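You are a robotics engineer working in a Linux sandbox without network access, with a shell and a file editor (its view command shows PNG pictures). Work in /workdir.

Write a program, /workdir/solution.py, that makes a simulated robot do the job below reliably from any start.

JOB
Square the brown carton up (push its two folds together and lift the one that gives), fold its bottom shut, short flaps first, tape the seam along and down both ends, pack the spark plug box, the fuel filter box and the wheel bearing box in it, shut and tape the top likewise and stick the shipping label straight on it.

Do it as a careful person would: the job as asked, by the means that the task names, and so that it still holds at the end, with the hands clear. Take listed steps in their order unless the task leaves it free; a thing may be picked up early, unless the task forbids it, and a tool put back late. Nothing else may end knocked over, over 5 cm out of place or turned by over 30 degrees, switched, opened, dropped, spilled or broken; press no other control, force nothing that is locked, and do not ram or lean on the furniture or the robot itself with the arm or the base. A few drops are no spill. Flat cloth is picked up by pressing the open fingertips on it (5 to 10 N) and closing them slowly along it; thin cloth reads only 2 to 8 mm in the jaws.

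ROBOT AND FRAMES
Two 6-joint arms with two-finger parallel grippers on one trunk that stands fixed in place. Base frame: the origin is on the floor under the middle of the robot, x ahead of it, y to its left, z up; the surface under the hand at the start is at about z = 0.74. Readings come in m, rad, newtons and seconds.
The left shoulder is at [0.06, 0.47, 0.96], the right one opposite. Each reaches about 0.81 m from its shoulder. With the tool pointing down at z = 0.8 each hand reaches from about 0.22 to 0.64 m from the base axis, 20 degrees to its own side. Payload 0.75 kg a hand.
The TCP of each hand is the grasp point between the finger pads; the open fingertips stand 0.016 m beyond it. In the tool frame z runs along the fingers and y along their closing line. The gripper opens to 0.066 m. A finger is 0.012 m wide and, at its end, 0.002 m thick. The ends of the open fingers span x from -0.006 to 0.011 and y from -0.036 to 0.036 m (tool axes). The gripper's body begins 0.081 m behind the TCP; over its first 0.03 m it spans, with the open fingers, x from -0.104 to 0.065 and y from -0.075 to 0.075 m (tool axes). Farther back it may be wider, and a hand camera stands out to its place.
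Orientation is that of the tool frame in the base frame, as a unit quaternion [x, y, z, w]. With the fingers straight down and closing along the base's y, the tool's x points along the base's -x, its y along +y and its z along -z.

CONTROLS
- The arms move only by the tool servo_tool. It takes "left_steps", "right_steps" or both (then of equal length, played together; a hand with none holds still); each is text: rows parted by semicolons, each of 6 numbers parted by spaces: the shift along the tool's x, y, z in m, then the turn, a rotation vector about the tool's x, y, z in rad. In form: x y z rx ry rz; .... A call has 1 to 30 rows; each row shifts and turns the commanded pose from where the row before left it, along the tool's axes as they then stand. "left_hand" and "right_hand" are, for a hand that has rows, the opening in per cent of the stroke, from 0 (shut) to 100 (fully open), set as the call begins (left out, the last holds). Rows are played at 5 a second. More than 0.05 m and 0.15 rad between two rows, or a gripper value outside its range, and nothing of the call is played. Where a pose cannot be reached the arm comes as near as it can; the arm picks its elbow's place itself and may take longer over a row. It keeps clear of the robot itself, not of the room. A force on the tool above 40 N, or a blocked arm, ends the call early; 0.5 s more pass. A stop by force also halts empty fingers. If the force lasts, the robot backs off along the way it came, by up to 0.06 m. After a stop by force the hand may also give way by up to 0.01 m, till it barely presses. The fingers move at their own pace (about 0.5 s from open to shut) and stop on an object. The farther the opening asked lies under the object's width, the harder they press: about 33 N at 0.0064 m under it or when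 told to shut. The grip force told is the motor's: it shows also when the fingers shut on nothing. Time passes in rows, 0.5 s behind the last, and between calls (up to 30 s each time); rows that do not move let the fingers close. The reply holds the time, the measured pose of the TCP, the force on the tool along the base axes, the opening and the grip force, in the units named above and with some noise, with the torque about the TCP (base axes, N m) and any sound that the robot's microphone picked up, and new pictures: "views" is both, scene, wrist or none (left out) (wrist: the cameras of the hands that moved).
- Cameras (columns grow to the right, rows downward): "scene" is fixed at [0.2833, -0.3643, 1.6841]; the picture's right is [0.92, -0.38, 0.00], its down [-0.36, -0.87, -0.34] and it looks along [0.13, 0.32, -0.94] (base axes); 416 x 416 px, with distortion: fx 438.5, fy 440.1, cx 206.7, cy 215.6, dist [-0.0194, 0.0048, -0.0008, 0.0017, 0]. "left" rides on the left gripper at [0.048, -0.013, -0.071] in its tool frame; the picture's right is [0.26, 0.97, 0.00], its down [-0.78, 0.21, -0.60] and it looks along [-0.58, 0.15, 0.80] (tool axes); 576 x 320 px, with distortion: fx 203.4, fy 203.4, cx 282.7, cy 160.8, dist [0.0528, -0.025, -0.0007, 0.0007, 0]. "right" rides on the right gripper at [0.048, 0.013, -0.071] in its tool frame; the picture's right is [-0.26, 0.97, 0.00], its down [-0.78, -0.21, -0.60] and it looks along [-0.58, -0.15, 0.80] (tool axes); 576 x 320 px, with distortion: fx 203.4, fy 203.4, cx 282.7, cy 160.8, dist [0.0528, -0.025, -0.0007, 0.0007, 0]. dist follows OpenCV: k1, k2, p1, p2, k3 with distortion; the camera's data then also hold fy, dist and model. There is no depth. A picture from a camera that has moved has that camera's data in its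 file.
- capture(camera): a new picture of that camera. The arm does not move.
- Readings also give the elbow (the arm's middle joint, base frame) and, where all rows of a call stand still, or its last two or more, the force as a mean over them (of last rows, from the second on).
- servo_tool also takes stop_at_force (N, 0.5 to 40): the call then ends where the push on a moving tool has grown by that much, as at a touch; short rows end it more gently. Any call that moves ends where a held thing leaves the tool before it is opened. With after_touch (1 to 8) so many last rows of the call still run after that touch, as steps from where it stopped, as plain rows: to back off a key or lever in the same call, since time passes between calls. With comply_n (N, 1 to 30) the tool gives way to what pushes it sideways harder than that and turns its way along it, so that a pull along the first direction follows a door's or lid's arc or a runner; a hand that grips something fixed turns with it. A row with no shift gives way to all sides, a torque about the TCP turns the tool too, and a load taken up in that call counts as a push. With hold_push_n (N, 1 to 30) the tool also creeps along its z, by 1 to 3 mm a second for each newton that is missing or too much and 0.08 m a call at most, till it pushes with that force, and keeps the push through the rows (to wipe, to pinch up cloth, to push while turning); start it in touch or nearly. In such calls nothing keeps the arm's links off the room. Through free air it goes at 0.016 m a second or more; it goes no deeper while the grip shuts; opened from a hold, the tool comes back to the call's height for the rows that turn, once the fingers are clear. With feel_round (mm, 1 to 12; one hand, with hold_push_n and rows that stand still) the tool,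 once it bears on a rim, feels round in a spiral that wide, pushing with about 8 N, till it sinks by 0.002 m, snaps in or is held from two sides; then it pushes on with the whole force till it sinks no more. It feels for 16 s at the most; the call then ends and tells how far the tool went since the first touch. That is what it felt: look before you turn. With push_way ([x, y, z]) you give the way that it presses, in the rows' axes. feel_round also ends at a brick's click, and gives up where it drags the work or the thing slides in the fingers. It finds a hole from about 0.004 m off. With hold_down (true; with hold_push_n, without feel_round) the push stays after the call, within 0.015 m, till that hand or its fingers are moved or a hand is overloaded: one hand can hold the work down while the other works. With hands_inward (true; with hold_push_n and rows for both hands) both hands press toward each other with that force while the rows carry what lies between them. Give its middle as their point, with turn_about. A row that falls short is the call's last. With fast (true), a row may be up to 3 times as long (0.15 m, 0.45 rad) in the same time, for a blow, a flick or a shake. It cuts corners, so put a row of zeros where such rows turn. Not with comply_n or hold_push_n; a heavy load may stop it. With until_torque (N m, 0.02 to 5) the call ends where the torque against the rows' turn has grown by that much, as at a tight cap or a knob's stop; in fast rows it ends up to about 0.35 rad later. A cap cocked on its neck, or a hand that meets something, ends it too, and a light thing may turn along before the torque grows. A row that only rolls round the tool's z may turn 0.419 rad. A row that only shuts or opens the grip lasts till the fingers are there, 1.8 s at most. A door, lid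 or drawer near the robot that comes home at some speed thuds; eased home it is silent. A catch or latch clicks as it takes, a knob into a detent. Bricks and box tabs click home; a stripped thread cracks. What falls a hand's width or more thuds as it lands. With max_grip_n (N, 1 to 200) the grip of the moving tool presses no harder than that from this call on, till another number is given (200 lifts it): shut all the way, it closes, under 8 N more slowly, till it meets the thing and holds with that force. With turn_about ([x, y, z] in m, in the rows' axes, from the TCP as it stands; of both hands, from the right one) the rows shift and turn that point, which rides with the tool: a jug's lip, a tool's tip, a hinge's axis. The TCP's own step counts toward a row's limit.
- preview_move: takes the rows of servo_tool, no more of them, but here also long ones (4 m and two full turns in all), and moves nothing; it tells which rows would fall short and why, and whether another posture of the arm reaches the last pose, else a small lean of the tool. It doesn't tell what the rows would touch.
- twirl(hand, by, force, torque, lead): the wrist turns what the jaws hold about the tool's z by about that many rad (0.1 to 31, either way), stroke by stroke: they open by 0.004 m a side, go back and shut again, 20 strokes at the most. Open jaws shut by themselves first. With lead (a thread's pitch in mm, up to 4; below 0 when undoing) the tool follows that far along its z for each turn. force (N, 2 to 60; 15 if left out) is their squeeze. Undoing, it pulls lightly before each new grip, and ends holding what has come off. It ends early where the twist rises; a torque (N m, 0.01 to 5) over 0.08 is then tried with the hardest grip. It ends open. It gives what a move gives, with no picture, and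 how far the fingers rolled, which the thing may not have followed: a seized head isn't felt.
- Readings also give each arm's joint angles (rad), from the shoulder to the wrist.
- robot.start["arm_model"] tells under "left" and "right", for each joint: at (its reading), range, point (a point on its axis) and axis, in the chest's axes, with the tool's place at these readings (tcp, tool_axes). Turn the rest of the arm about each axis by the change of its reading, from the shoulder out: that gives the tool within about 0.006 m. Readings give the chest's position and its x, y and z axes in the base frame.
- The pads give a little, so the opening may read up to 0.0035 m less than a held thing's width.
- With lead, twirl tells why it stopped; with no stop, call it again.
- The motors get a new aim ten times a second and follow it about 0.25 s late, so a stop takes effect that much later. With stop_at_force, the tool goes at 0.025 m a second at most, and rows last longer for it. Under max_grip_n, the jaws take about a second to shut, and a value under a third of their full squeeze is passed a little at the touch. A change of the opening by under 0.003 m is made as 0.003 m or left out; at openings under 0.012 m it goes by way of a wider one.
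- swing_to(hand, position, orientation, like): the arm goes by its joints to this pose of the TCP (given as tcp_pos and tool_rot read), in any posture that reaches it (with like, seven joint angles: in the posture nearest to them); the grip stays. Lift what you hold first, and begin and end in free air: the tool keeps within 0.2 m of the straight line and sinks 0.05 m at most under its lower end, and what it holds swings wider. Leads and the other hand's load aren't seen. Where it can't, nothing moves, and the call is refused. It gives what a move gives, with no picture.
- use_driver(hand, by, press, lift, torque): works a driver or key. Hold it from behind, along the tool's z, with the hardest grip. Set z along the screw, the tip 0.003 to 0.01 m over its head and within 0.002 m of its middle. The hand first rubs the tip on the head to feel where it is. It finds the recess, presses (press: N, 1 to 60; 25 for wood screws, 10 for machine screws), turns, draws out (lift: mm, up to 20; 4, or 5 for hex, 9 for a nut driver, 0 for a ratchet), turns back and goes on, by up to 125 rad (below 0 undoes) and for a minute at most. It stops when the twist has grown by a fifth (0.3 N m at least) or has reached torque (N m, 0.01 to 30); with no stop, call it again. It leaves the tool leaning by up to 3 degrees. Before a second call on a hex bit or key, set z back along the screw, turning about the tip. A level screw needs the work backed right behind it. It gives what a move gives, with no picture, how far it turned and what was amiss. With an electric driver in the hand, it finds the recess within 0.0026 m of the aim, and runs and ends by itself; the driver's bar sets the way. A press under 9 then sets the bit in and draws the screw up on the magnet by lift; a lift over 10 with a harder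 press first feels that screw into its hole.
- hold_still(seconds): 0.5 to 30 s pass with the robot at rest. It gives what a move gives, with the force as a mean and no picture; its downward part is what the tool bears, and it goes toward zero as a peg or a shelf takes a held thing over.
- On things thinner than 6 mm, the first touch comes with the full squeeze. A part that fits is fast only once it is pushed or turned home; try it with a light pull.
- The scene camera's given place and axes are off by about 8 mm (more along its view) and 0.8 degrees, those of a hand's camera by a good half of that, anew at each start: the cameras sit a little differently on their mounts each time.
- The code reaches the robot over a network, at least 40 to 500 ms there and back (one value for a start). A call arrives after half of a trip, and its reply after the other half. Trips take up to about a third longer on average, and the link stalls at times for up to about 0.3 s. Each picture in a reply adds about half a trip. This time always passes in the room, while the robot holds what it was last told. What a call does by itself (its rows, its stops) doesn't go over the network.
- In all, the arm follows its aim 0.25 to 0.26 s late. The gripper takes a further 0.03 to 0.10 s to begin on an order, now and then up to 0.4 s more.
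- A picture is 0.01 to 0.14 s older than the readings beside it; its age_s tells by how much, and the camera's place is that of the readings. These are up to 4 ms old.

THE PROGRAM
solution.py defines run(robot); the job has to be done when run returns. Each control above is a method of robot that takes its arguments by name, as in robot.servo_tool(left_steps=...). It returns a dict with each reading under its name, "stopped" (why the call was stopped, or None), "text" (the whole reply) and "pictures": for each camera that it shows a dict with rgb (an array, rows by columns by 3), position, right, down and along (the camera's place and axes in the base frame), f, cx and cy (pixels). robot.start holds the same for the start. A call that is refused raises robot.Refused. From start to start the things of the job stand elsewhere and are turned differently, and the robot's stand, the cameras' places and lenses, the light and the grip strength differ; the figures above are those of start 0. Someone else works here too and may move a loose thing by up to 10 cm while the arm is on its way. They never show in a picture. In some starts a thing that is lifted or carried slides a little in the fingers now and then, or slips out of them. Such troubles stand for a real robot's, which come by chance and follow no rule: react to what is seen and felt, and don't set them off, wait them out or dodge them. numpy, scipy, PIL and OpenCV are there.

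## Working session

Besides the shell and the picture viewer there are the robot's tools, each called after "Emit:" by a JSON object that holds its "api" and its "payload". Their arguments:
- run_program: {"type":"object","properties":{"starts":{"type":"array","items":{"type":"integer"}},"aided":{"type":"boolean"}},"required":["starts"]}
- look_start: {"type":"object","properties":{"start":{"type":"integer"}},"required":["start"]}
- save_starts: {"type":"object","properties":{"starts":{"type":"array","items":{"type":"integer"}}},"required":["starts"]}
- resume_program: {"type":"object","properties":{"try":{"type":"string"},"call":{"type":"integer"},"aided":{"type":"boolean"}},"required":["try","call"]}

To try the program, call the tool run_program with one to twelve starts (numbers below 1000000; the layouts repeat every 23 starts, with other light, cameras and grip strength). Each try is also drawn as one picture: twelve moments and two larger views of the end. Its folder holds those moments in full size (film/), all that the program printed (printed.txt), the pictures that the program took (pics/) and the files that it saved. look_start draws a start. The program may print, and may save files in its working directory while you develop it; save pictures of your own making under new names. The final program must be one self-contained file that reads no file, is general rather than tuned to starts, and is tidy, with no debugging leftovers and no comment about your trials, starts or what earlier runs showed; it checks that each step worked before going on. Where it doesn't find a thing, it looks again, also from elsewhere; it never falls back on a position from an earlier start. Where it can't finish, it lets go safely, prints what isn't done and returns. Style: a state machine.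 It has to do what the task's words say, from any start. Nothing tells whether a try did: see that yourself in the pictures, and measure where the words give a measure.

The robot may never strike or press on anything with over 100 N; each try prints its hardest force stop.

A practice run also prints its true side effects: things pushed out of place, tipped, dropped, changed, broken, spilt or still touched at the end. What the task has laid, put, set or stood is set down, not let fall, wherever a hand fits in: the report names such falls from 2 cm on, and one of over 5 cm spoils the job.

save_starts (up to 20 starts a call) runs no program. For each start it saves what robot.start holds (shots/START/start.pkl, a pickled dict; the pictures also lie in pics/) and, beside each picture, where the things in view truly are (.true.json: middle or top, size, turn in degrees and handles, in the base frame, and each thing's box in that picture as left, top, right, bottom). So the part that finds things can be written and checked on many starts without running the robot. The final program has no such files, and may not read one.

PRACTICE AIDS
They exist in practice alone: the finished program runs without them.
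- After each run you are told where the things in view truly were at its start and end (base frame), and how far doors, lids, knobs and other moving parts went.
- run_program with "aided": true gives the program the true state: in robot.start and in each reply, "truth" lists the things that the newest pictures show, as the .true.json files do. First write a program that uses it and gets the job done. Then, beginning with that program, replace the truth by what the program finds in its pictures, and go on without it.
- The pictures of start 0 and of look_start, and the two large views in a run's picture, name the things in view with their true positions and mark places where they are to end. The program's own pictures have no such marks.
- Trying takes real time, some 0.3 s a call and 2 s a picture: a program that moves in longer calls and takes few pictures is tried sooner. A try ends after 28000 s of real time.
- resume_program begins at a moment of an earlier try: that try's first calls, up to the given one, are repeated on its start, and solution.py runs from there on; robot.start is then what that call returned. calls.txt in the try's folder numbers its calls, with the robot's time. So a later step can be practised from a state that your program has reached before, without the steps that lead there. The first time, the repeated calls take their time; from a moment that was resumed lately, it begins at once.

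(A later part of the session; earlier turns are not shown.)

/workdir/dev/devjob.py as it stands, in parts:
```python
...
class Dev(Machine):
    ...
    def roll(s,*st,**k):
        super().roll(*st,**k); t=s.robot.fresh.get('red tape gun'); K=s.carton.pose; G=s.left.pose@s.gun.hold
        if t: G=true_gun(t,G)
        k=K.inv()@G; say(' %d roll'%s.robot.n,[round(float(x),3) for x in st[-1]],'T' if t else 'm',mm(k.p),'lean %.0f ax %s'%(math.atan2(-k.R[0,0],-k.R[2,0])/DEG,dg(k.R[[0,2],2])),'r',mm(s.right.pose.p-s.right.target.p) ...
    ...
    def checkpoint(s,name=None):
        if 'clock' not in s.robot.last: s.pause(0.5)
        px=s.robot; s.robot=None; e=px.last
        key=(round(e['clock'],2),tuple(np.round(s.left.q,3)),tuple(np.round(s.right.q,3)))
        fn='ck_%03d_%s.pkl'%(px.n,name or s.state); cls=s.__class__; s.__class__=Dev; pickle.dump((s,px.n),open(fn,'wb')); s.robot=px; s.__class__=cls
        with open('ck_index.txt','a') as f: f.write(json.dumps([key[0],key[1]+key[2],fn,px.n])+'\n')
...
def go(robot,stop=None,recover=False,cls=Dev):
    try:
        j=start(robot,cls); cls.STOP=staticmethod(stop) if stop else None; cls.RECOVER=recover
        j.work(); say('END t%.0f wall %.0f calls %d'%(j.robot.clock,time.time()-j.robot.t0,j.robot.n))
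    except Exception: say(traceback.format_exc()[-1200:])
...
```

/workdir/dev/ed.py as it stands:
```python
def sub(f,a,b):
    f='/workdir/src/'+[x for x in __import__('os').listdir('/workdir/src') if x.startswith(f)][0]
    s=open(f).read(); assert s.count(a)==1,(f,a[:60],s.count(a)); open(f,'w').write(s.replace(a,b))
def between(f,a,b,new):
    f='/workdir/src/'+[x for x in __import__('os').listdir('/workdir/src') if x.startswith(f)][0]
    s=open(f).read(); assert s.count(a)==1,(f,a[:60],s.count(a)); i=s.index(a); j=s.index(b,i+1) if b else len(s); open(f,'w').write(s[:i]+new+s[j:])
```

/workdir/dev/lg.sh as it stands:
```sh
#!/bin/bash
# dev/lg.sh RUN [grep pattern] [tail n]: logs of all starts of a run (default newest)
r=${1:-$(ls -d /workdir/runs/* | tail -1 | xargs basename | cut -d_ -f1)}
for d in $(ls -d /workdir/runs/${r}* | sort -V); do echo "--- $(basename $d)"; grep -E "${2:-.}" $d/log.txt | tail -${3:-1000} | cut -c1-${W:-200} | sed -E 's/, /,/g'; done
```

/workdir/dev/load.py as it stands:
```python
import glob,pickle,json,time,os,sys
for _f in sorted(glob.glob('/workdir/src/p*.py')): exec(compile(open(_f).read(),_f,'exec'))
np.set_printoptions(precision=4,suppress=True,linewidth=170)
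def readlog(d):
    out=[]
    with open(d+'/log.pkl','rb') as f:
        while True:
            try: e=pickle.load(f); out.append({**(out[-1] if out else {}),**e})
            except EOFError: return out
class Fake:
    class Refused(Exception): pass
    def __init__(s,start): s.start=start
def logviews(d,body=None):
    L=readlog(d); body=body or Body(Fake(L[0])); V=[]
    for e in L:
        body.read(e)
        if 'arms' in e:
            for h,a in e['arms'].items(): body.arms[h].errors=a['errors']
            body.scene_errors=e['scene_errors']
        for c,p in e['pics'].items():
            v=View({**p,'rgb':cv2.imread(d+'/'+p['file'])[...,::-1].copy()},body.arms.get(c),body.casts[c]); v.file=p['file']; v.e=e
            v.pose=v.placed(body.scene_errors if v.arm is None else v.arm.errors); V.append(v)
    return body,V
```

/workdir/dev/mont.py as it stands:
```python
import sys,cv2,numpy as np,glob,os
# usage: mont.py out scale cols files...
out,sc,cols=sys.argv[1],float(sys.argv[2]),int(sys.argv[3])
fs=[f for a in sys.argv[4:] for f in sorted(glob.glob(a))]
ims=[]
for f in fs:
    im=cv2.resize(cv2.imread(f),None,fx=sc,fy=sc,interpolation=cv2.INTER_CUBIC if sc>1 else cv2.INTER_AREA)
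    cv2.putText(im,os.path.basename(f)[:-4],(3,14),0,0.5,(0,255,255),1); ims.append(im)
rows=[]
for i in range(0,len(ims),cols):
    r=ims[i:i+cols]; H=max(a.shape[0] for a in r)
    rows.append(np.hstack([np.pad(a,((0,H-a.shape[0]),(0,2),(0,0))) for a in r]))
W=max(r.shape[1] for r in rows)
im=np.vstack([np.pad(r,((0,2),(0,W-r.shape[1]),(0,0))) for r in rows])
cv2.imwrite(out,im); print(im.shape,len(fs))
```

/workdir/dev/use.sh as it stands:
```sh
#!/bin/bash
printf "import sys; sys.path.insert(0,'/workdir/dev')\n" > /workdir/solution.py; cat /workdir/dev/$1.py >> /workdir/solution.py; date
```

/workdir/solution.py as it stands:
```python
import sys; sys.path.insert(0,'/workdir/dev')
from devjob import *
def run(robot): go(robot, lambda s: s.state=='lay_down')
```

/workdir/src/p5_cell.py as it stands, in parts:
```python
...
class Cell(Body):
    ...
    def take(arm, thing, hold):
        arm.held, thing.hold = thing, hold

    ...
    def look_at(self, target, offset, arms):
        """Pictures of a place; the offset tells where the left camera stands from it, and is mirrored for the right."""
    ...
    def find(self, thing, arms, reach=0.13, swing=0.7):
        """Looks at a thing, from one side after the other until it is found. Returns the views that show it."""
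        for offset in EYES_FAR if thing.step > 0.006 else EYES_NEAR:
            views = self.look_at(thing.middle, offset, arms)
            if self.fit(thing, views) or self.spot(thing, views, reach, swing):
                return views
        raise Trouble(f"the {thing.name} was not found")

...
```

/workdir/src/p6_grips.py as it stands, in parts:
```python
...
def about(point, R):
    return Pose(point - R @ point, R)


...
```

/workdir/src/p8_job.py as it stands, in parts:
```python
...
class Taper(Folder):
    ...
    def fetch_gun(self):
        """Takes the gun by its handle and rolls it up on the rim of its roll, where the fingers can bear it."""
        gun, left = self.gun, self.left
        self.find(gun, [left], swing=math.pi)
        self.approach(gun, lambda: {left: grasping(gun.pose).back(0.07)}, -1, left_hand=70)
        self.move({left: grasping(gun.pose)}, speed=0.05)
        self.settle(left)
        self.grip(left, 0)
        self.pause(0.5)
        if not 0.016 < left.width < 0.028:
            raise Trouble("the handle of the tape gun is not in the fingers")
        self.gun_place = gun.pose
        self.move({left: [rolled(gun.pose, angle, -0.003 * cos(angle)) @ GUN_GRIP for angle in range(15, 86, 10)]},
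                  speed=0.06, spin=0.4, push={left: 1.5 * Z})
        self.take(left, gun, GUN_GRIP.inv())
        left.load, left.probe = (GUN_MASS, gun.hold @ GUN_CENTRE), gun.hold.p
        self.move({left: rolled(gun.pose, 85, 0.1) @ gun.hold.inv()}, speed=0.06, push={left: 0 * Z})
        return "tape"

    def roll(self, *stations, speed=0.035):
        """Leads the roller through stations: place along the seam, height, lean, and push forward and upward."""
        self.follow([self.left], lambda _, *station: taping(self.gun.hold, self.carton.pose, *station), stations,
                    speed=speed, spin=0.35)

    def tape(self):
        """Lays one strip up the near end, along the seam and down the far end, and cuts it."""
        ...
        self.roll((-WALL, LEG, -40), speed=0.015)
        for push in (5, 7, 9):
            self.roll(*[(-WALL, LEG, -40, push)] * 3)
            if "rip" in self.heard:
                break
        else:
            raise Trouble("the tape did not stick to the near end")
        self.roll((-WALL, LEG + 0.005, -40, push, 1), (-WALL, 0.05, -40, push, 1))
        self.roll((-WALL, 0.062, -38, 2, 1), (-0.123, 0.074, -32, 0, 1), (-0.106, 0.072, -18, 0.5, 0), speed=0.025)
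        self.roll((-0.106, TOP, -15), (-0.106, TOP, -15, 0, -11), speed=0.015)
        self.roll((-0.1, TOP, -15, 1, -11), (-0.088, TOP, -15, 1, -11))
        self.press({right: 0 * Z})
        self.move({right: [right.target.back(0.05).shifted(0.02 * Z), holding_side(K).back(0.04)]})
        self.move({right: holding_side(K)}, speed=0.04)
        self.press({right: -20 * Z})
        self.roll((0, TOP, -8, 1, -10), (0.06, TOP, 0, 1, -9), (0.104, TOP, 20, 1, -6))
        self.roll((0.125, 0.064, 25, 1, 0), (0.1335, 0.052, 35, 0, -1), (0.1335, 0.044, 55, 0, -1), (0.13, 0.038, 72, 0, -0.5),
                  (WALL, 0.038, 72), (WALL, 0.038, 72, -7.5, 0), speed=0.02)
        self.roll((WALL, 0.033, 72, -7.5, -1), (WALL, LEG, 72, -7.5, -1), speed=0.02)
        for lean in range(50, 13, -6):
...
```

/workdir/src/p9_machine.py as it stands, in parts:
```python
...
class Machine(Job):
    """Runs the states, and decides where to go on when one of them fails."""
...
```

Emit:
{"api": "resume_program", "payload": {"try": "090_start0", "call": 195, "aided": true}}

```text
start 0: the program ran to its end; ended at 357 s after 43 calls; force stops 0; side effects: none; picture: runs/091_start0/film.png
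truly, at the start (base frame, m): spark plug box middle [0.336, -0.331, 0.759], turned -89.0 degrees; brown carton inside top [0.417, 0.081, 0.818], turned -82.0 degrees; fuel filter box middle [0.412, -0.354, 0.763], turned -89.0 degrees; wheel bearing box middle [0.414, -0.244, 0.758], turned -89.0 degrees; shipping label middle [0.541, -0.316, 0.821], turned -89.0 degrees; brown carton left bottom flap middle [0.372, 0.11, 0.748], turned to 0.0 degrees (shut 90.0, open 0.0); brown carton front bottom flap middle [0.373, 0.075, 0.742], turned to 0.0 degrees (shut 90.0, open 0.0); spares board middle [0.46, -0.298, 0.743], turned -89.0 degrees; label feeder middle [0.567, -0.316, 0.783], turned -89.0 degrees; brown carton left wall middle [0.456, 0.121, 0.748], turned to 2.0 degrees (shut 90.0, open 0.0); brown carton back bottom flap middle [0.393, -0.074, 0.751], turned to 0.0 degrees (shut 90.0, open 0.0); brown carton back wall middle [0.481, -0.062, 0.751], turned to 178.0 degrees (shut 90.0, open 0.0); brown carton left top flap middle [0.541, 0.132, 0.748], turned to 0.0 degrees (shut 90.0, open 0.0); brown carton front top flap middle [0.549, 0.098, 0.742], turned to 0.0 degrees (shut 90.0, open 0.0); brown carton back top flap middle [0.569, -0.05, 0.751], turned to 0.0 degrees (shut 90.0, open 0.0); red tape gun middle [0.501, 0.325, 0.775], turned 0.0 degrees
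truly, at the end (base frame, m): brown carton middle [0.473, 0.133, 0.866], turned -160.0 degrees; spark plug box middle [0.336, -0.331, 0.759], turned -89.0 degrees; brown carton inside top [0.499, 0.061, 0.911], turned -160.0 degrees; fuel filter box middle [0.412, -0.354, 0.763], turned -89.0 degrees; wheel bearing box middle [0.414, -0.244, 0.758], turned -89.0 degrees; shipping label middle [0.541, -0.316, 0.821], turned -89.0 degrees; brown carton front bottom flap middle [0.486, 0.097, 0.917], turned to 90.3 degrees (shut 90.0, open 0.0); brown carton right bottom flap middle [0.427, 0.033, 0.913], turned to 90.0 degrees (shut 90.0, open 0.0); brown carton right wall middle [0.391, 0.021, 0.866], turned to 87.4 degrees (shut 90.0, open 0.0); brown carton back bottom flap middle [0.506, 0.023, 0.917], turned to 90.3 degrees (shut 90.0, open 0.0); brown carton left bottom flap middle [0.565, 0.087, 0.913], turned to 90.1 degrees (shut 90.0, open 0.0); brown carton back wall middle [0.519, -0.013, 0.866], turned to 92.6 degrees (shut 90.0, open 0.0); brown carton front top flap middle [0.473, 0.132, 0.778], turned to 1.2 degrees (shut 90.0, open 0.0); brown carton right top flap middle [0.391, 0.022, 0.782], turned to 0.2 degrees (shut 90.0, open 0.0); spares board middle [0.46, -0.298, 0.743], turned -89.0 degrees; red tape gun middle [0.507, 0.325, 0.775], turned 1.0 degrees
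truly, parts that move: brown carton left bottom flap turns from 90 (shut) to 0 (open) degrees: 0 at the start, 0 to 90.1 on the way, 90.1 at the end; brown carton front bottom flap turns from 90 (shut) to 0 (open) degrees: 0 at the start, 0 to 90.3 on the way, 90.3 at the end; brown carton left wall turns from 90 (shut) to 0 (open) degrees: 2 at the start, 2 to 87.4 on the way, 87.4 at the end; brown carton back bottom flap turns from 90 (shut) to 0 (open) degrees: 0 at the start, 0 to 90.3 on the way, 90.3 at the end; brown carton back wall turns from 90 (shut) to 0 (open) degrees: 178 at the start, 92.4 to 178 on the way, 92.6 at the end; brown carton left top flap turns from 90 (shut) to 0 (open) degrees: 0 at the start, 0 to 0 on the way, 0 at the end; brown carton front top flap turns from 90 (shut) to 0 (open) degrees: 0 at the start, 0 to 1.2 on the way, 1.2 at the end; brown carton back top flap turns from 90 (shut) to 0 (open) degrees: 0 at the start, 0 to 1.5 on the way, 1.5 at the end
```

```bash
cd /workdir && dev/lg.sh "" . 70
```

```text
--- 091_start0
RESUMED (np.float64(0.0),'090_start0','ck_195_tape.pkl')
== tape bottom call 195 t261
 199 gauge [-3,1,-12] [-0.1,2.6,0.4] TRUE [-6,0,-16] [0.9,4.6,0.3]
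 200 roll [-0.137,0.01,-40.0] T [-137,-4,15] lean -40 ax [2,-1] r [-3,2,-2]
 204 roll [-0.125,0.01,-40.0] T [-128,-2,8] lean -40 ax [1,-1] r [-3,2,-2]
  #205 heard: rip
 205 roll [-0.125,0.01,-40.0,5.0] T [-126,-2,10] lean -41 ax [1,-1] r [-3,2,-2]
  #206 heard: rip,rip
 206 roll [-0.125,0.05,-40.0,5.0,1.0] T [-120,-7,59] lean -41 ax [2,-1] r [-3,2,-2]
 207 roll [-0.106,0.072,-18.0,0.5,0.0] T [-109,-6,71] lean -17 ax [3,-1] r [-3,2,-2]
 208 roll [-0.106,0.064,-15.0,0.0,-11.0] T [-124,4,54] lean -9 ax [-2,-1] r [-3,2,-2]
  #209 heard: rip
 209 roll [-0.088,0.064,-15.0,1.0,-11.0] T [-124,5,38] lean -6 ax [1,0] r [-3,2,-2]
  #214 heard: rip,rip
  #215 heard: rip
 215 roll [0.104,0.064,20.0,1.0,-6.0] T [89,3,66] lean 24 ax [0,0] r [-2,1,-2]
 217 roll [0.125,0.038,72.0,-7.5,0.0] T [97,2,65] lean 78 ax [2,0] r [-2,1,-2]
 218 roll [0.125,0.01,72.0,-7.5,-1.0] T [90,0,67] lean 87 ax [2,0] r [-2,1,-2]
 219 roll [0.125,0.01,50.0,-3.0,-0.5] T [81,1,66] lean 66 ax [1,-1] r [-2,1,-2]
 220 roll [0.125,0.01,44.0,-3.0,-0.5] T [79,1,65] lean 59 ax [1,0] r [-2,1,-2]
 221 roll [0.125,0.01,38.0,-3.0,-0.5] T [73,1,66] lean 55 ax [1,-1] r [-2,1,-2]
 222 roll [0.125,0.01,32.0,-3.0,-0.5] T [71,0,66] lean 49 ax [1,-1] r [-2,1,-2]
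 223 roll [0.125,0.01,26.0,-3.0,-0.5] T [69,1,65] lean 43 ax [1,-1] r [-2,1,-2]
 224 roll [0.125,0.01,20.0,-3.0,-0.5] T [65,1,66] lean 37 ax [0,-1] r [-2,1,-3]
 225 roll [0.125,0.01,14.0,-3.0,-0.5] T [63,1,66] lean 31 ax [-1,-1] r [-2,1,-3]
 226 roll [0.15,0.013,19.0] T [78,3,66] lean 41 ax [1,0] r [-2,1,-3]
  #227 heard: snap
 227 roll [0.17,0.09,35.0] T [165,5,92] lean 35 ax [1,1] r [-2,2,-2]
== return_gun bottom call 227 t335
== check_seam bottom call 234 t353
 238 fit carton NO v3 0.21/800 d38,13.4 [430,36,865] h21.0 [-2,90,90,90,88] TRUE [496,60,866] h20.4 s2.9 Bb90 Fb90 Lb90 Rb90
 238 fit carton ok v3 0.62/858 d3,0.3 [494,59,865] h20.5 [-3,84,90,92,88] TRUE [496,60,866] h20.4 s2.9 Bb90 Fb90 Lb90 Rb90
STOP before lay_down bottom call 238 t357
END t357 wall 134 calls 238
```

```bash
cd /workdir/dev && python3 - <<'E'
from ed import *
sub('p8','''        self.roll((-WALL, 0.062, -38, 2, 1), (-0.123, 0.074, -32, 0, 1), (-0.106, 0.072, -18, 0.5, 0), speed=0.025)
        self.roll((-0.106, TOP, -15), (-0.106, TOP, -15, 0, -11), speed=0.015)
        self.roll((-0.1, TOP, -15, 1, -11), (-0.088, TOP, -15, 1, -11))
''','''        self.roll((-WALL, 0.062, -38, 2, 1), (-0.123, 0.074, -30, 0.5, 1), (-0.102, 0.072, -12, 1.5, 0), speed=0.025)
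        self.roll((-0.102, TOP, -8, 1.5, -1), (-0.1, TOP, -8, 1.5, -5), (-0.097, TOP, -8, 1.5, -10), speed=0.01)
        self.roll((-0.085, TOP, -8, 1, -10))
''')
sub('p8','''                    speed=speed, spin=0.35)
''','''                    speed=speed, spin=0.35)
        self.expect([self.left], 0.016, "the roller has left its way")
''')
sub('p8','''        self.take(left, gun, GUN_GRIP.inv())
''','''        self.take(left, gun, about(0.01 * Z, ry(-4 * DEG)) @ GUN_GRIP.inv())
''')
E
cd ..; cat > dev/f1.py <<'E'
from devjob import *
class E(Dev):
    def expect(s,arms,within,trouble):
        if 'roller' in trouble: Machine.expect(arms,within,trouble)
        else: super().expect(arms,within,trouble)
    def check_seam(s):
        r=super().check_seam(); K=s.carton.pose
        s.look_at(K@vec(-0.11,0,0.03),(-0.1,0.1,0.16),[s.left]); s.look_at(K@vec(0.11,0,0.03),(0.1,0.1,0.14),[s.left]); return r
def run(robot): go(robot, lambda s: s.state=='lay_down',cls=E)
E
dev/use.sh f1
```

```text
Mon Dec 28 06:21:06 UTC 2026
```

Emit:
{"api": "resume_program", "payload": {"try": "090_start0", "call": 195, "aided": true}}

```text
start 0: the program ran to its end; ended at 354 s after 41 calls; force stops 0; side effects: none; picture: runs/092_start0/film.png
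truly, at the start (base frame, m): spark plug box middle [0.336, -0.331, 0.759], turned -89.0 degrees; brown carton inside top [0.417, 0.081, 0.818], turned -82.0 degrees; fuel filter box middle [0.412, -0.354, 0.763], turned -89.0 degrees; wheel bearing box middle [0.414, -0.244, 0.758], turned -89.0 degrees; shipping label middle [0.541, -0.316, 0.821], turned -89.0 degrees; brown carton left bottom flap middle [0.372, 0.11, 0.748], turned to 0.0 degrees (shut 90.0, open 0.0); brown carton front bottom flap middle [0.373, 0.075, 0.742], turned to 0.0 degrees (shut 90.0, open 0.0); spares board middle [0.46, -0.298, 0.743], turned -89.0 degrees; label feeder middle [0.567, -0.316, 0.783], turned -89.0 degrees; brown carton left wall middle [0.456, 0.121, 0.748], turned to 2.0 degrees (shut 90.0, open 0.0); brown carton back bottom flap middle [0.393, -0.074, 0.751], turned to 0.0 degrees (shut 90.0, open 0.0); brown carton back wall middle [0.481, -0.062, 0.751], turned to 178.0 degrees (shut 90.0, open 0.0); brown carton left top flap middle [0.541, 0.132, 0.748], turned to 0.0 degrees (shut 90.0, open 0.0); brown carton front top flap middle [0.549, 0.098, 0.742], turned to 0.0 degrees (shut 90.0, open 0.0); brown carton back top flap middle [0.569, -0.05, 0.751], turned to 0.0 degrees (shut 90.0, open 0.0); red tape gun middle [0.501, 0.325, 0.775], turned 0.0 degrees
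truly, at the end (base frame, m): brown carton middle [0.342, 0.09, 0.866], turned -143.0 degrees; spark plug box middle [0.336, -0.331, 0.759], turned -89.0 degrees; brown carton inside top [0.389, 0.029, 0.911], turned -143.0 degrees; fuel filter box middle [0.412, -0.354, 0.763], turned -89.0 degrees; wheel bearing box middle [0.414, -0.244, 0.758], turned -89.0 degrees; shipping label middle [0.541, -0.316, 0.821], turned -89.0 degrees; brown carton right bottom flap middle [0.329, -0.019, 0.913], turned to 90.0 degrees (shut 90.0, open 0.0); brown carton front bottom flap middle [0.366, 0.059, 0.917], turned to 90.2 degrees (shut 90.0, open 0.0); brown carton right wall middle [0.298, -0.041, 0.866], turned to 87.6 degrees (shut 90.0, open 0.0); brown carton back bottom flap middle [0.408, -0.006, 0.917], turned to 90.3 degrees (shut 90.0, open 0.0); brown carton left bottom flap middle [0.444, 0.073, 0.913], turned to 90.0 degrees (shut 90.0, open 0.0); brown carton back wall middle [0.431, -0.036, 0.866], turned to 92.4 degrees (shut 90.0, open 0.0); brown carton left wall middle [0.476, 0.094, 0.866], turned to 87.6 degrees (shut 90.0, open 0.0); brown carton right top flap middle [0.298, -0.041, 0.782], turned to 0.2 degrees (shut 90.0, open 0.0); brown carton front top flap middle [0.343, 0.089, 0.778], turned to 0.7 degrees (shut 90.0, open 0.0); brown carton back top flap middle [0.43, -0.036, 0.778], turned to 0.9 degrees (shut 90.0, open 0.0)
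truly, parts that move: brown carton left bottom flap turns from 90 (shut) to 0 (open) degrees: 0 at the start, 0 to 90.1 on the way, 90 at the end; brown carton front bottom flap turns from 90 (shut) to 0 (open) degrees: 0 at the start, 0 to 90.3 on the way, 90.2 at the end; brown carton left wall turns from 90 (shut) to 0 (open) degrees: 2 at the start, 2 to 87.6 on the way, 87.6 at the end; brown carton back bottom flap turns from 90 (shut) to 0 (open) degrees: 0 at the start, 0 to 90.3 on the way, 90.3 at the end; brown carton back wall turns from 90 (shut) to 0 (open) degrees: 178 at the start, 92.4 to 178 on the way, 92.4 at the end; brown carton left top flap turns from 90 (shut) to 0 (open) degrees: 0 at the start, 0 to 0 on the way, 0 at the end; brown carton front top flap turns from 90 (shut) to 0 (open) degrees: 0 at the start, 0 to 0.7 on the way, 0.7 at the end; brown carton back top flap turns from 90 (shut) to 0 (open) degrees: 0 at the start, 0 to 0.9 on the way, 0.9 at the end
```

```bash
cd /workdir && dev/lg.sh "" . 70
```

```text
--- 092_start0
RESUMED (np.float64(0.0),'091_start0','ck_195_tape.pkl')
== tape bottom call 195 t261
 199 gauge [-3,2,-11] [-0.4,2.4,0.4] TRUE [-6,0,-15] [0.8,4.5,0.0]
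 200 roll [-0.137,0.01,-40.0] T [-136,-4,15] lean -40 ax [2,-1] r [-3,2,-2]
 201 roll [-0.125,0.01,-40.0] T [-126,-3,11] lean -40 ax [2,-1] r [-3,2,-2]
  #202 heard: rip
 202 roll [-0.125,0.01,-40.0,5.0] T [-127,-4,10] lean -40 ax [2,-1] r [-3,2,-2]
  #203 heard: rip
 203 roll [-0.125,0.05,-40.0,5.0,1.0] T [-123,-8,55] lean -41 ax [3,-1] r [-3,2,-2]
  #204 heard: rip
 204 roll [-0.102,0.072,-12.0,1.5,0.0] T [-96,-5,71] lean -13 ax [0,-2] r [-3,2,-2]
 205 roll [-0.097,0.064,-8.0,1.5,-10.0] T [-94,-4,66] lean -8 ax [1,-2] r [-3,2,-2]
  #206 heard: rip
 206 roll [-0.085,0.064,-8.0,1.0,-10.0] T [-86,-2,66] lean -7 ax [0,-2] r [-3,2,-2]
  #211 heard: rip,rip,rip,rip
  #212 heard: rip,rip
 212 roll [0.104,0.064,20.0,1.0,-6.0] T [107,-4,66] lean 19 ax [0,-2] r [-2,1,-1]
  #214 heard: rip
 214 roll [0.125,0.038,72.0,-7.5,0.0] T [122,-3,39] lean 72 ax [0,-1] r [-3,2,-1]
 215 roll [0.125,0.01,72.0,-7.5,-1.0] T [122,-3,11] lean 72 ax [0,-1] r [-3,2,-1]
 216 roll [0.125,0.01,50.0,-3.0,-0.5] T [122,-3,8] lean 50 ax [0,-1] r [-3,2,-1]
 217 roll [0.125,0.01,44.0,-3.0,-0.5] T [124,-2,7] lean 43 ax [1,-1] r [-3,2,-1]
  #218 heard: snap
 218 roll [0.125,0.01,38.0,-3.0,-0.5] T [123,-2,8] lean 38 ax [0,-1] r [-3,2,-1]
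 219 roll [0.15,0.013,43.0] T [156,-2,12] lean 41 ax [0,-1] r [-3,2,-1]
 220 roll [0.17,0.09,35.0] T [176,-2,87] lean 33 ax [0,-1] r [-3,2,-1]
== return_gun bottom call 220 t328
== check_seam bottom call 229 t348
 233 fit carton ok v3 0.61/567 d9,4.7 [386,25,865] h39.0 [-3,90,89,75,106] TRUE [387,27,866] h37.2 s1.9 Bb90 Fb90 Lb90 Rb90
TROUBLE check_seam bottom call 233 the tape does not hold the flaps ['p8_job.py",line 95,in check_seam']
TRUE [387,27,866] h37.2 s1.9 Bb90 Fb90 Lb90 Rb90
END t352 wall 125 calls 236
```

```bash
cd /workdir && python3 dev/mont.py v/a.png 1.3 2 runs/092_start0/p023[1-3]*.png
```

```text
(961, 1294, 3) 3
```

View /workdir/v/a.png

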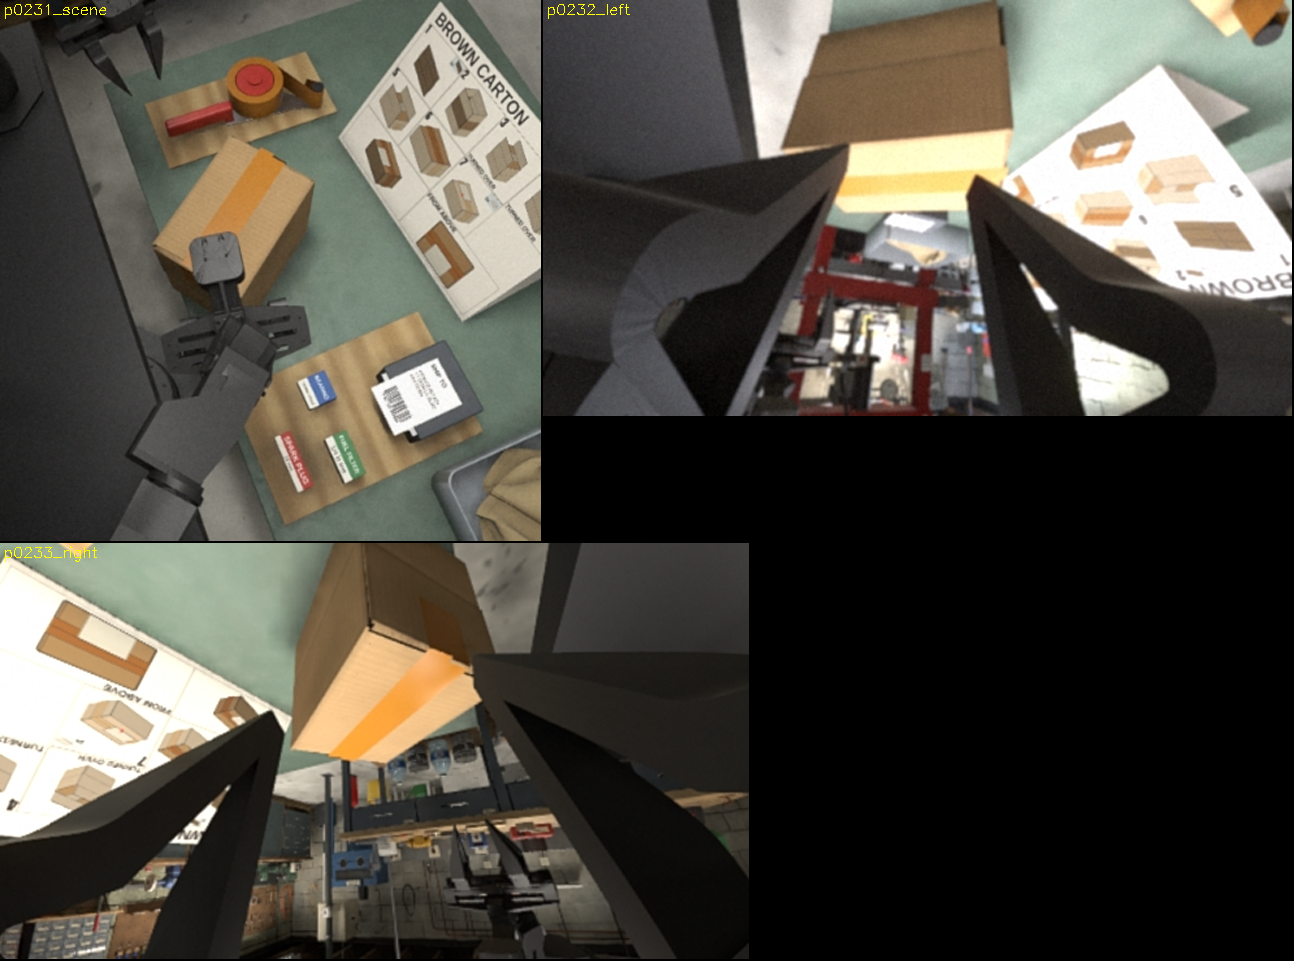

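```bash
cd /workdir && cat > dev/f6.py <<'E'
from devjob import *
class E(Dev):
    def check_seam(s):
        s.carton.spread=STANDING_SPREAD[:7]; s.find(s.carton,s.both); K=s.carton.pose
        for off in ((0.1,0.04,0.1),(0.05,0.14,0.02)): s.look_at(K@vec(0.11,0,0.03),K.R@vec(*off),[s.left])
        s.look_at(K@vec(-0.11,0,0.03),K.R@vec(-0.1,-0.05,0.12)*(1,-1,1),[s.right]); s.checkpoint('x')
def run(robot): go(robot,cls=E)
E
dev/use.sh f6
```

```text
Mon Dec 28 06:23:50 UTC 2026
```

Emit:
{"api": "resume_program", "payload": {"try": "092_start0", "call": 229, "aided": true}}

```text
start 0: the program ran to its end; ended at 357 s after 10 calls; force stops 0; side effects: none; picture: runs/093_start0/film.png
truly, at the start (base frame, m): spark plug box middle [0.336, -0.331, 0.759], turned -89.0 degrees; brown carton inside top [0.417, 0.081, 0.818], turned -82.0 degrees; fuel filter box middle [0.412, -0.354, 0.763], turned -89.0 degrees; wheel bearing box middle [0.414, -0.244, 0.758], turned -89.0 degrees; shipping label middle [0.541, -0.316, 0.821], turned -89.0 degrees; brown carton left bottom flap middle [0.372, 0.11, 0.748], turned to 0.0 degrees (shut 90.0, open 0.0); brown carton front bottom flap middle [0.373, 0.075, 0.742], turned to 0.0 degrees (shut 90.0, open 0.0); spares board middle [0.46, -0.298, 0.743], turned -89.0 degrees; label feeder middle [0.567, -0.316, 0.783], turned -89.0 degrees; brown carton left wall middle [0.456, 0.121, 0.748], turned to 2.0 degrees (shut 90.0, open 0.0); brown carton back bottom flap middle [0.393, -0.074, 0.751], turned to 0.0 degrees (shut 90.0, open 0.0); brown carton back wall middle [0.481, -0.062, 0.751], turned to 178.0 degrees (shut 90.0, open 0.0); brown carton left top flap middle [0.541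, 0.132, 0.748], turned to 0.0 degrees (shut 90.0, open 0.0); brown carton front top flap middle [0.549, 0.098, 0.742], turned to 0.0 degrees (shut 90.0, open 0.0); brown carton back top flap middle [0.569, -0.05, 0.751], turned to 0.0 degrees (shut 90.0, open 0.0); red tape gun middle [0.501, 0.325, 0.775], turned 0.0 degrees
truly, at the end (base frame, m): brown carton middle [0.342, 0.09, 0.866], turned -143.0 degrees; spark plug box middle [0.336, -0.331, 0.759], turned -89.0 degrees; brown carton inside top [0.389, 0.029, 0.911], turned -143.0 degrees; fuel filter box middle [0.412, -0.354, 0.763], turned -89.0 degrees; wheel bearing box middle [0.414, -0.244, 0.758], turned -89.0 degrees; shipping label middle [0.541, -0.316, 0.821], turned -89.0 degrees; brown carton right bottom flap middle [0.329, -0.019, 0.913], turned to 90.0 degrees (shut 90.0, open 0.0); brown carton right wall middle [0.298, -0.041, 0.866], turned to 87.6 degrees (shut 90.0, open 0.0); brown carton back bottom flap middle [0.408, -0.006, 0.917], turned to 90.3 degrees (shut 90.0, open 0.0); brown carton front bottom flap middle [0.366, 0.059, 0.917], turned to 90.2 degrees (shut 90.0, open 0.0); brown carton back wall middle [0.431, -0.036, 0.866], turned to 92.4 degrees (shut 90.0, open 0.0); brown carton right top flap middle [0.298, -0.041, 0.782], turned to 0.2 degrees (shut 90.0, open 0.0); brown carton left bottom flap middle [0.444, 0.073, 0.913], turned to 90.0 degrees (shut 90.0, open 0.0); brown carton back top flap middle [0.43, -0.036, 0.778], turned to 0.9 degrees (shut 90.0, open 0.0); brown carton left wall middle [0.476, 0.094, 0.866], turned to 87.6 degrees (shut 90.0, open 0.0); brown carton front top flap middle [0.343, 0.089, 0.778], turned to 0.7 degrees (shut 90.0,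 open 0.0)
truly, parts that move: brown carton left bottom flap turns from 90 (shut) to 0 (open) degrees: 0 at the start, 0 to 90.1 on the way, 90 at the end; brown carton front bottom flap turns from 90 (shut) to 0 (open) degrees: 0 at the start, 0 to 90.3 on the way, 90.2 at the end; brown carton left wall turns from 90 (shut) to 0 (open) degrees: 2 at the start, 2 to 87.6 on the way, 87.6 at the end; brown carton back bottom flap turns from 90 (shut) to 0 (open) degrees: 0 at the start, 0 to 90.3 on the way, 90.3 at the end; brown carton back wall turns from 90 (shut) to 0 (open) degrees: 178 at the start, 92.4 to 178 on the way, 92.4 at the end; brown carton left top flap turns from 90 (shut) to 0 (open) degrees: 0 at the start, 0 to 0 on the way, 0 at the end; brown carton front top flap turns from 90 (shut) to 0 (open) degrees: 0 at the start, 0 to 0.7 on the way, 0.7 at the end; brown carton back top flap turns from 90 (shut) to 0 (open) degrees: 0 at the start, 0 to 0.9 on the way, 0.9 at the end
```

```bash
cd /workdir && dev/lg.sh "" . 70; python3 dev/mont.py v/a.png 1.3 2 $(ls runs/093_start0/p0*_[lr]*.png | tail -3)
```

```text
--- 093_start0
RESUMED (np.float64(0.0),'092_start0','ck_229_check_seam.pkl')
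== check_seam bottom call 229 t348
 233 fit carton ok v3 0.59/615 d8,4.7 [387,26,865] h39.0 [-3,90,90,91,90] TRUE [387,27,866] h37.2 s1.9 Bb90 Fb90 Lb90 Rb90
END t357 wall 9 calls 239
(836, 1502, 3) 3
```

View /workdir/v/a.png

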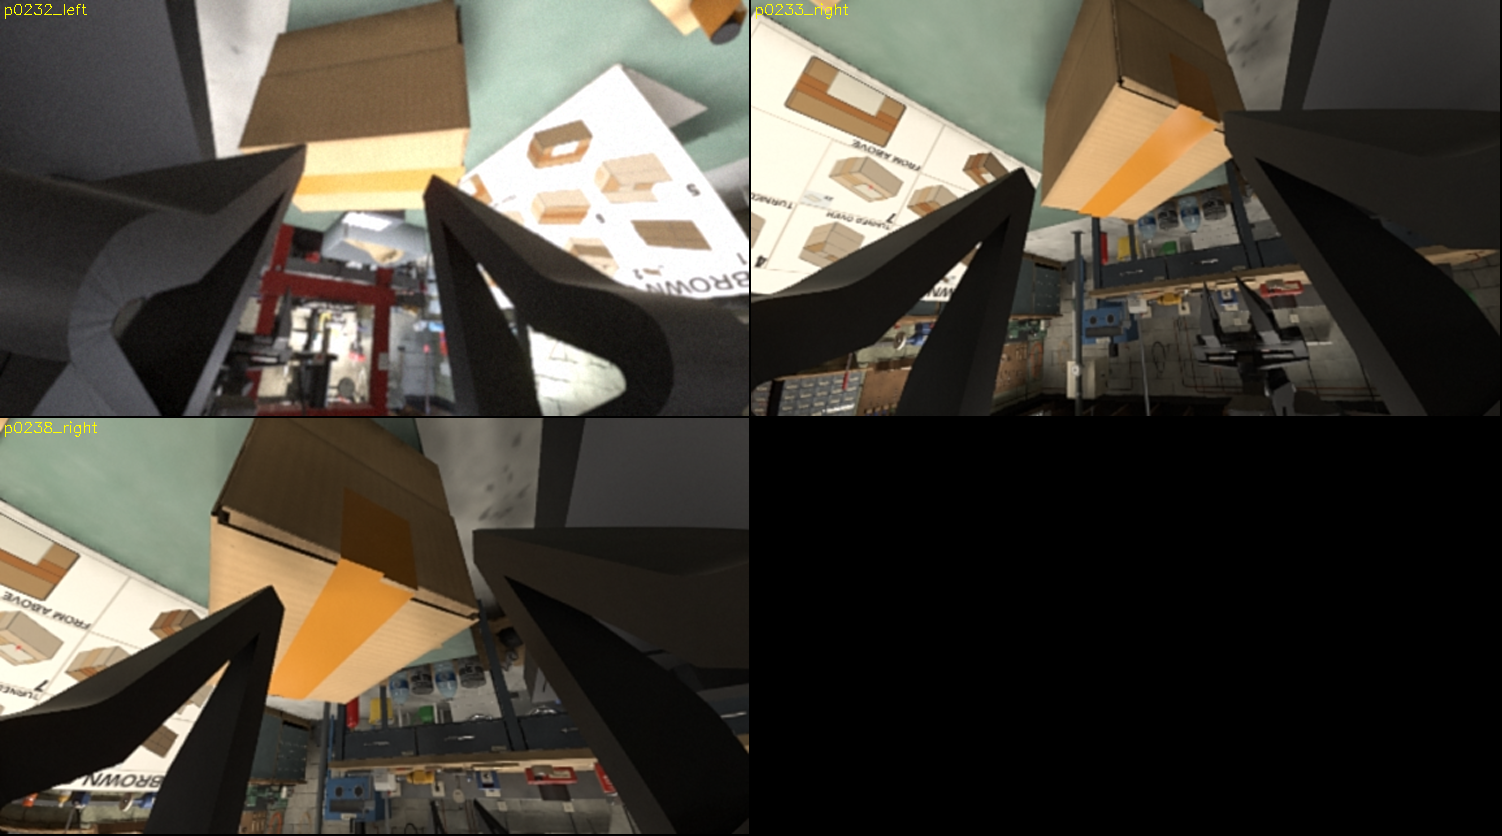

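```bash
cd /workdir; ls; wc -l src/*.py dev/devjob.py; cat dev/use.sh; cat dev/f6.py
```

```text
dev
kin0.py
pics
runs
shots
solution.py
src
start0
tab.py
v
  521 src/p1_core.py
  230 src/p2_survey.py
  193 src/p3_sight.py
   82 src/p4_things.py
  181 src/p5_cell.py
  151 src/p6_grips.py
  248 src/p7_carton.py
  234 src/p8_job.py
   31 src/p9_machine.py
   98 dev/devjob.py
 1969 total
#!/bin/bash
printf "import sys; sys.path.insert(0,'/workdir/dev')\n" > /workdir/solution.py; cat /workdir/dev/$1.py >> /workdir/solution.py; date
from devjob import *
class E(Dev):
    def check_seam(s):
        s.carton.spread=STANDING_SPREAD[:7]; s.find(s.carton,s.both); K=s.carton.pose
        for off in ((0.1,0.04,0.1),(0.05,0.14,0.02)): s.look_at(K@vec(0.11,0,0.03),K.R@vec(*off),[s.left])
        s.look_at(K@vec(-0.11,0,0.03),K.R@vec(-0.1,-0.05,0.12)*(1,-1,1),[s.right]); s.checkpoint('x')
def run(robot): go(robot,cls=E)
```

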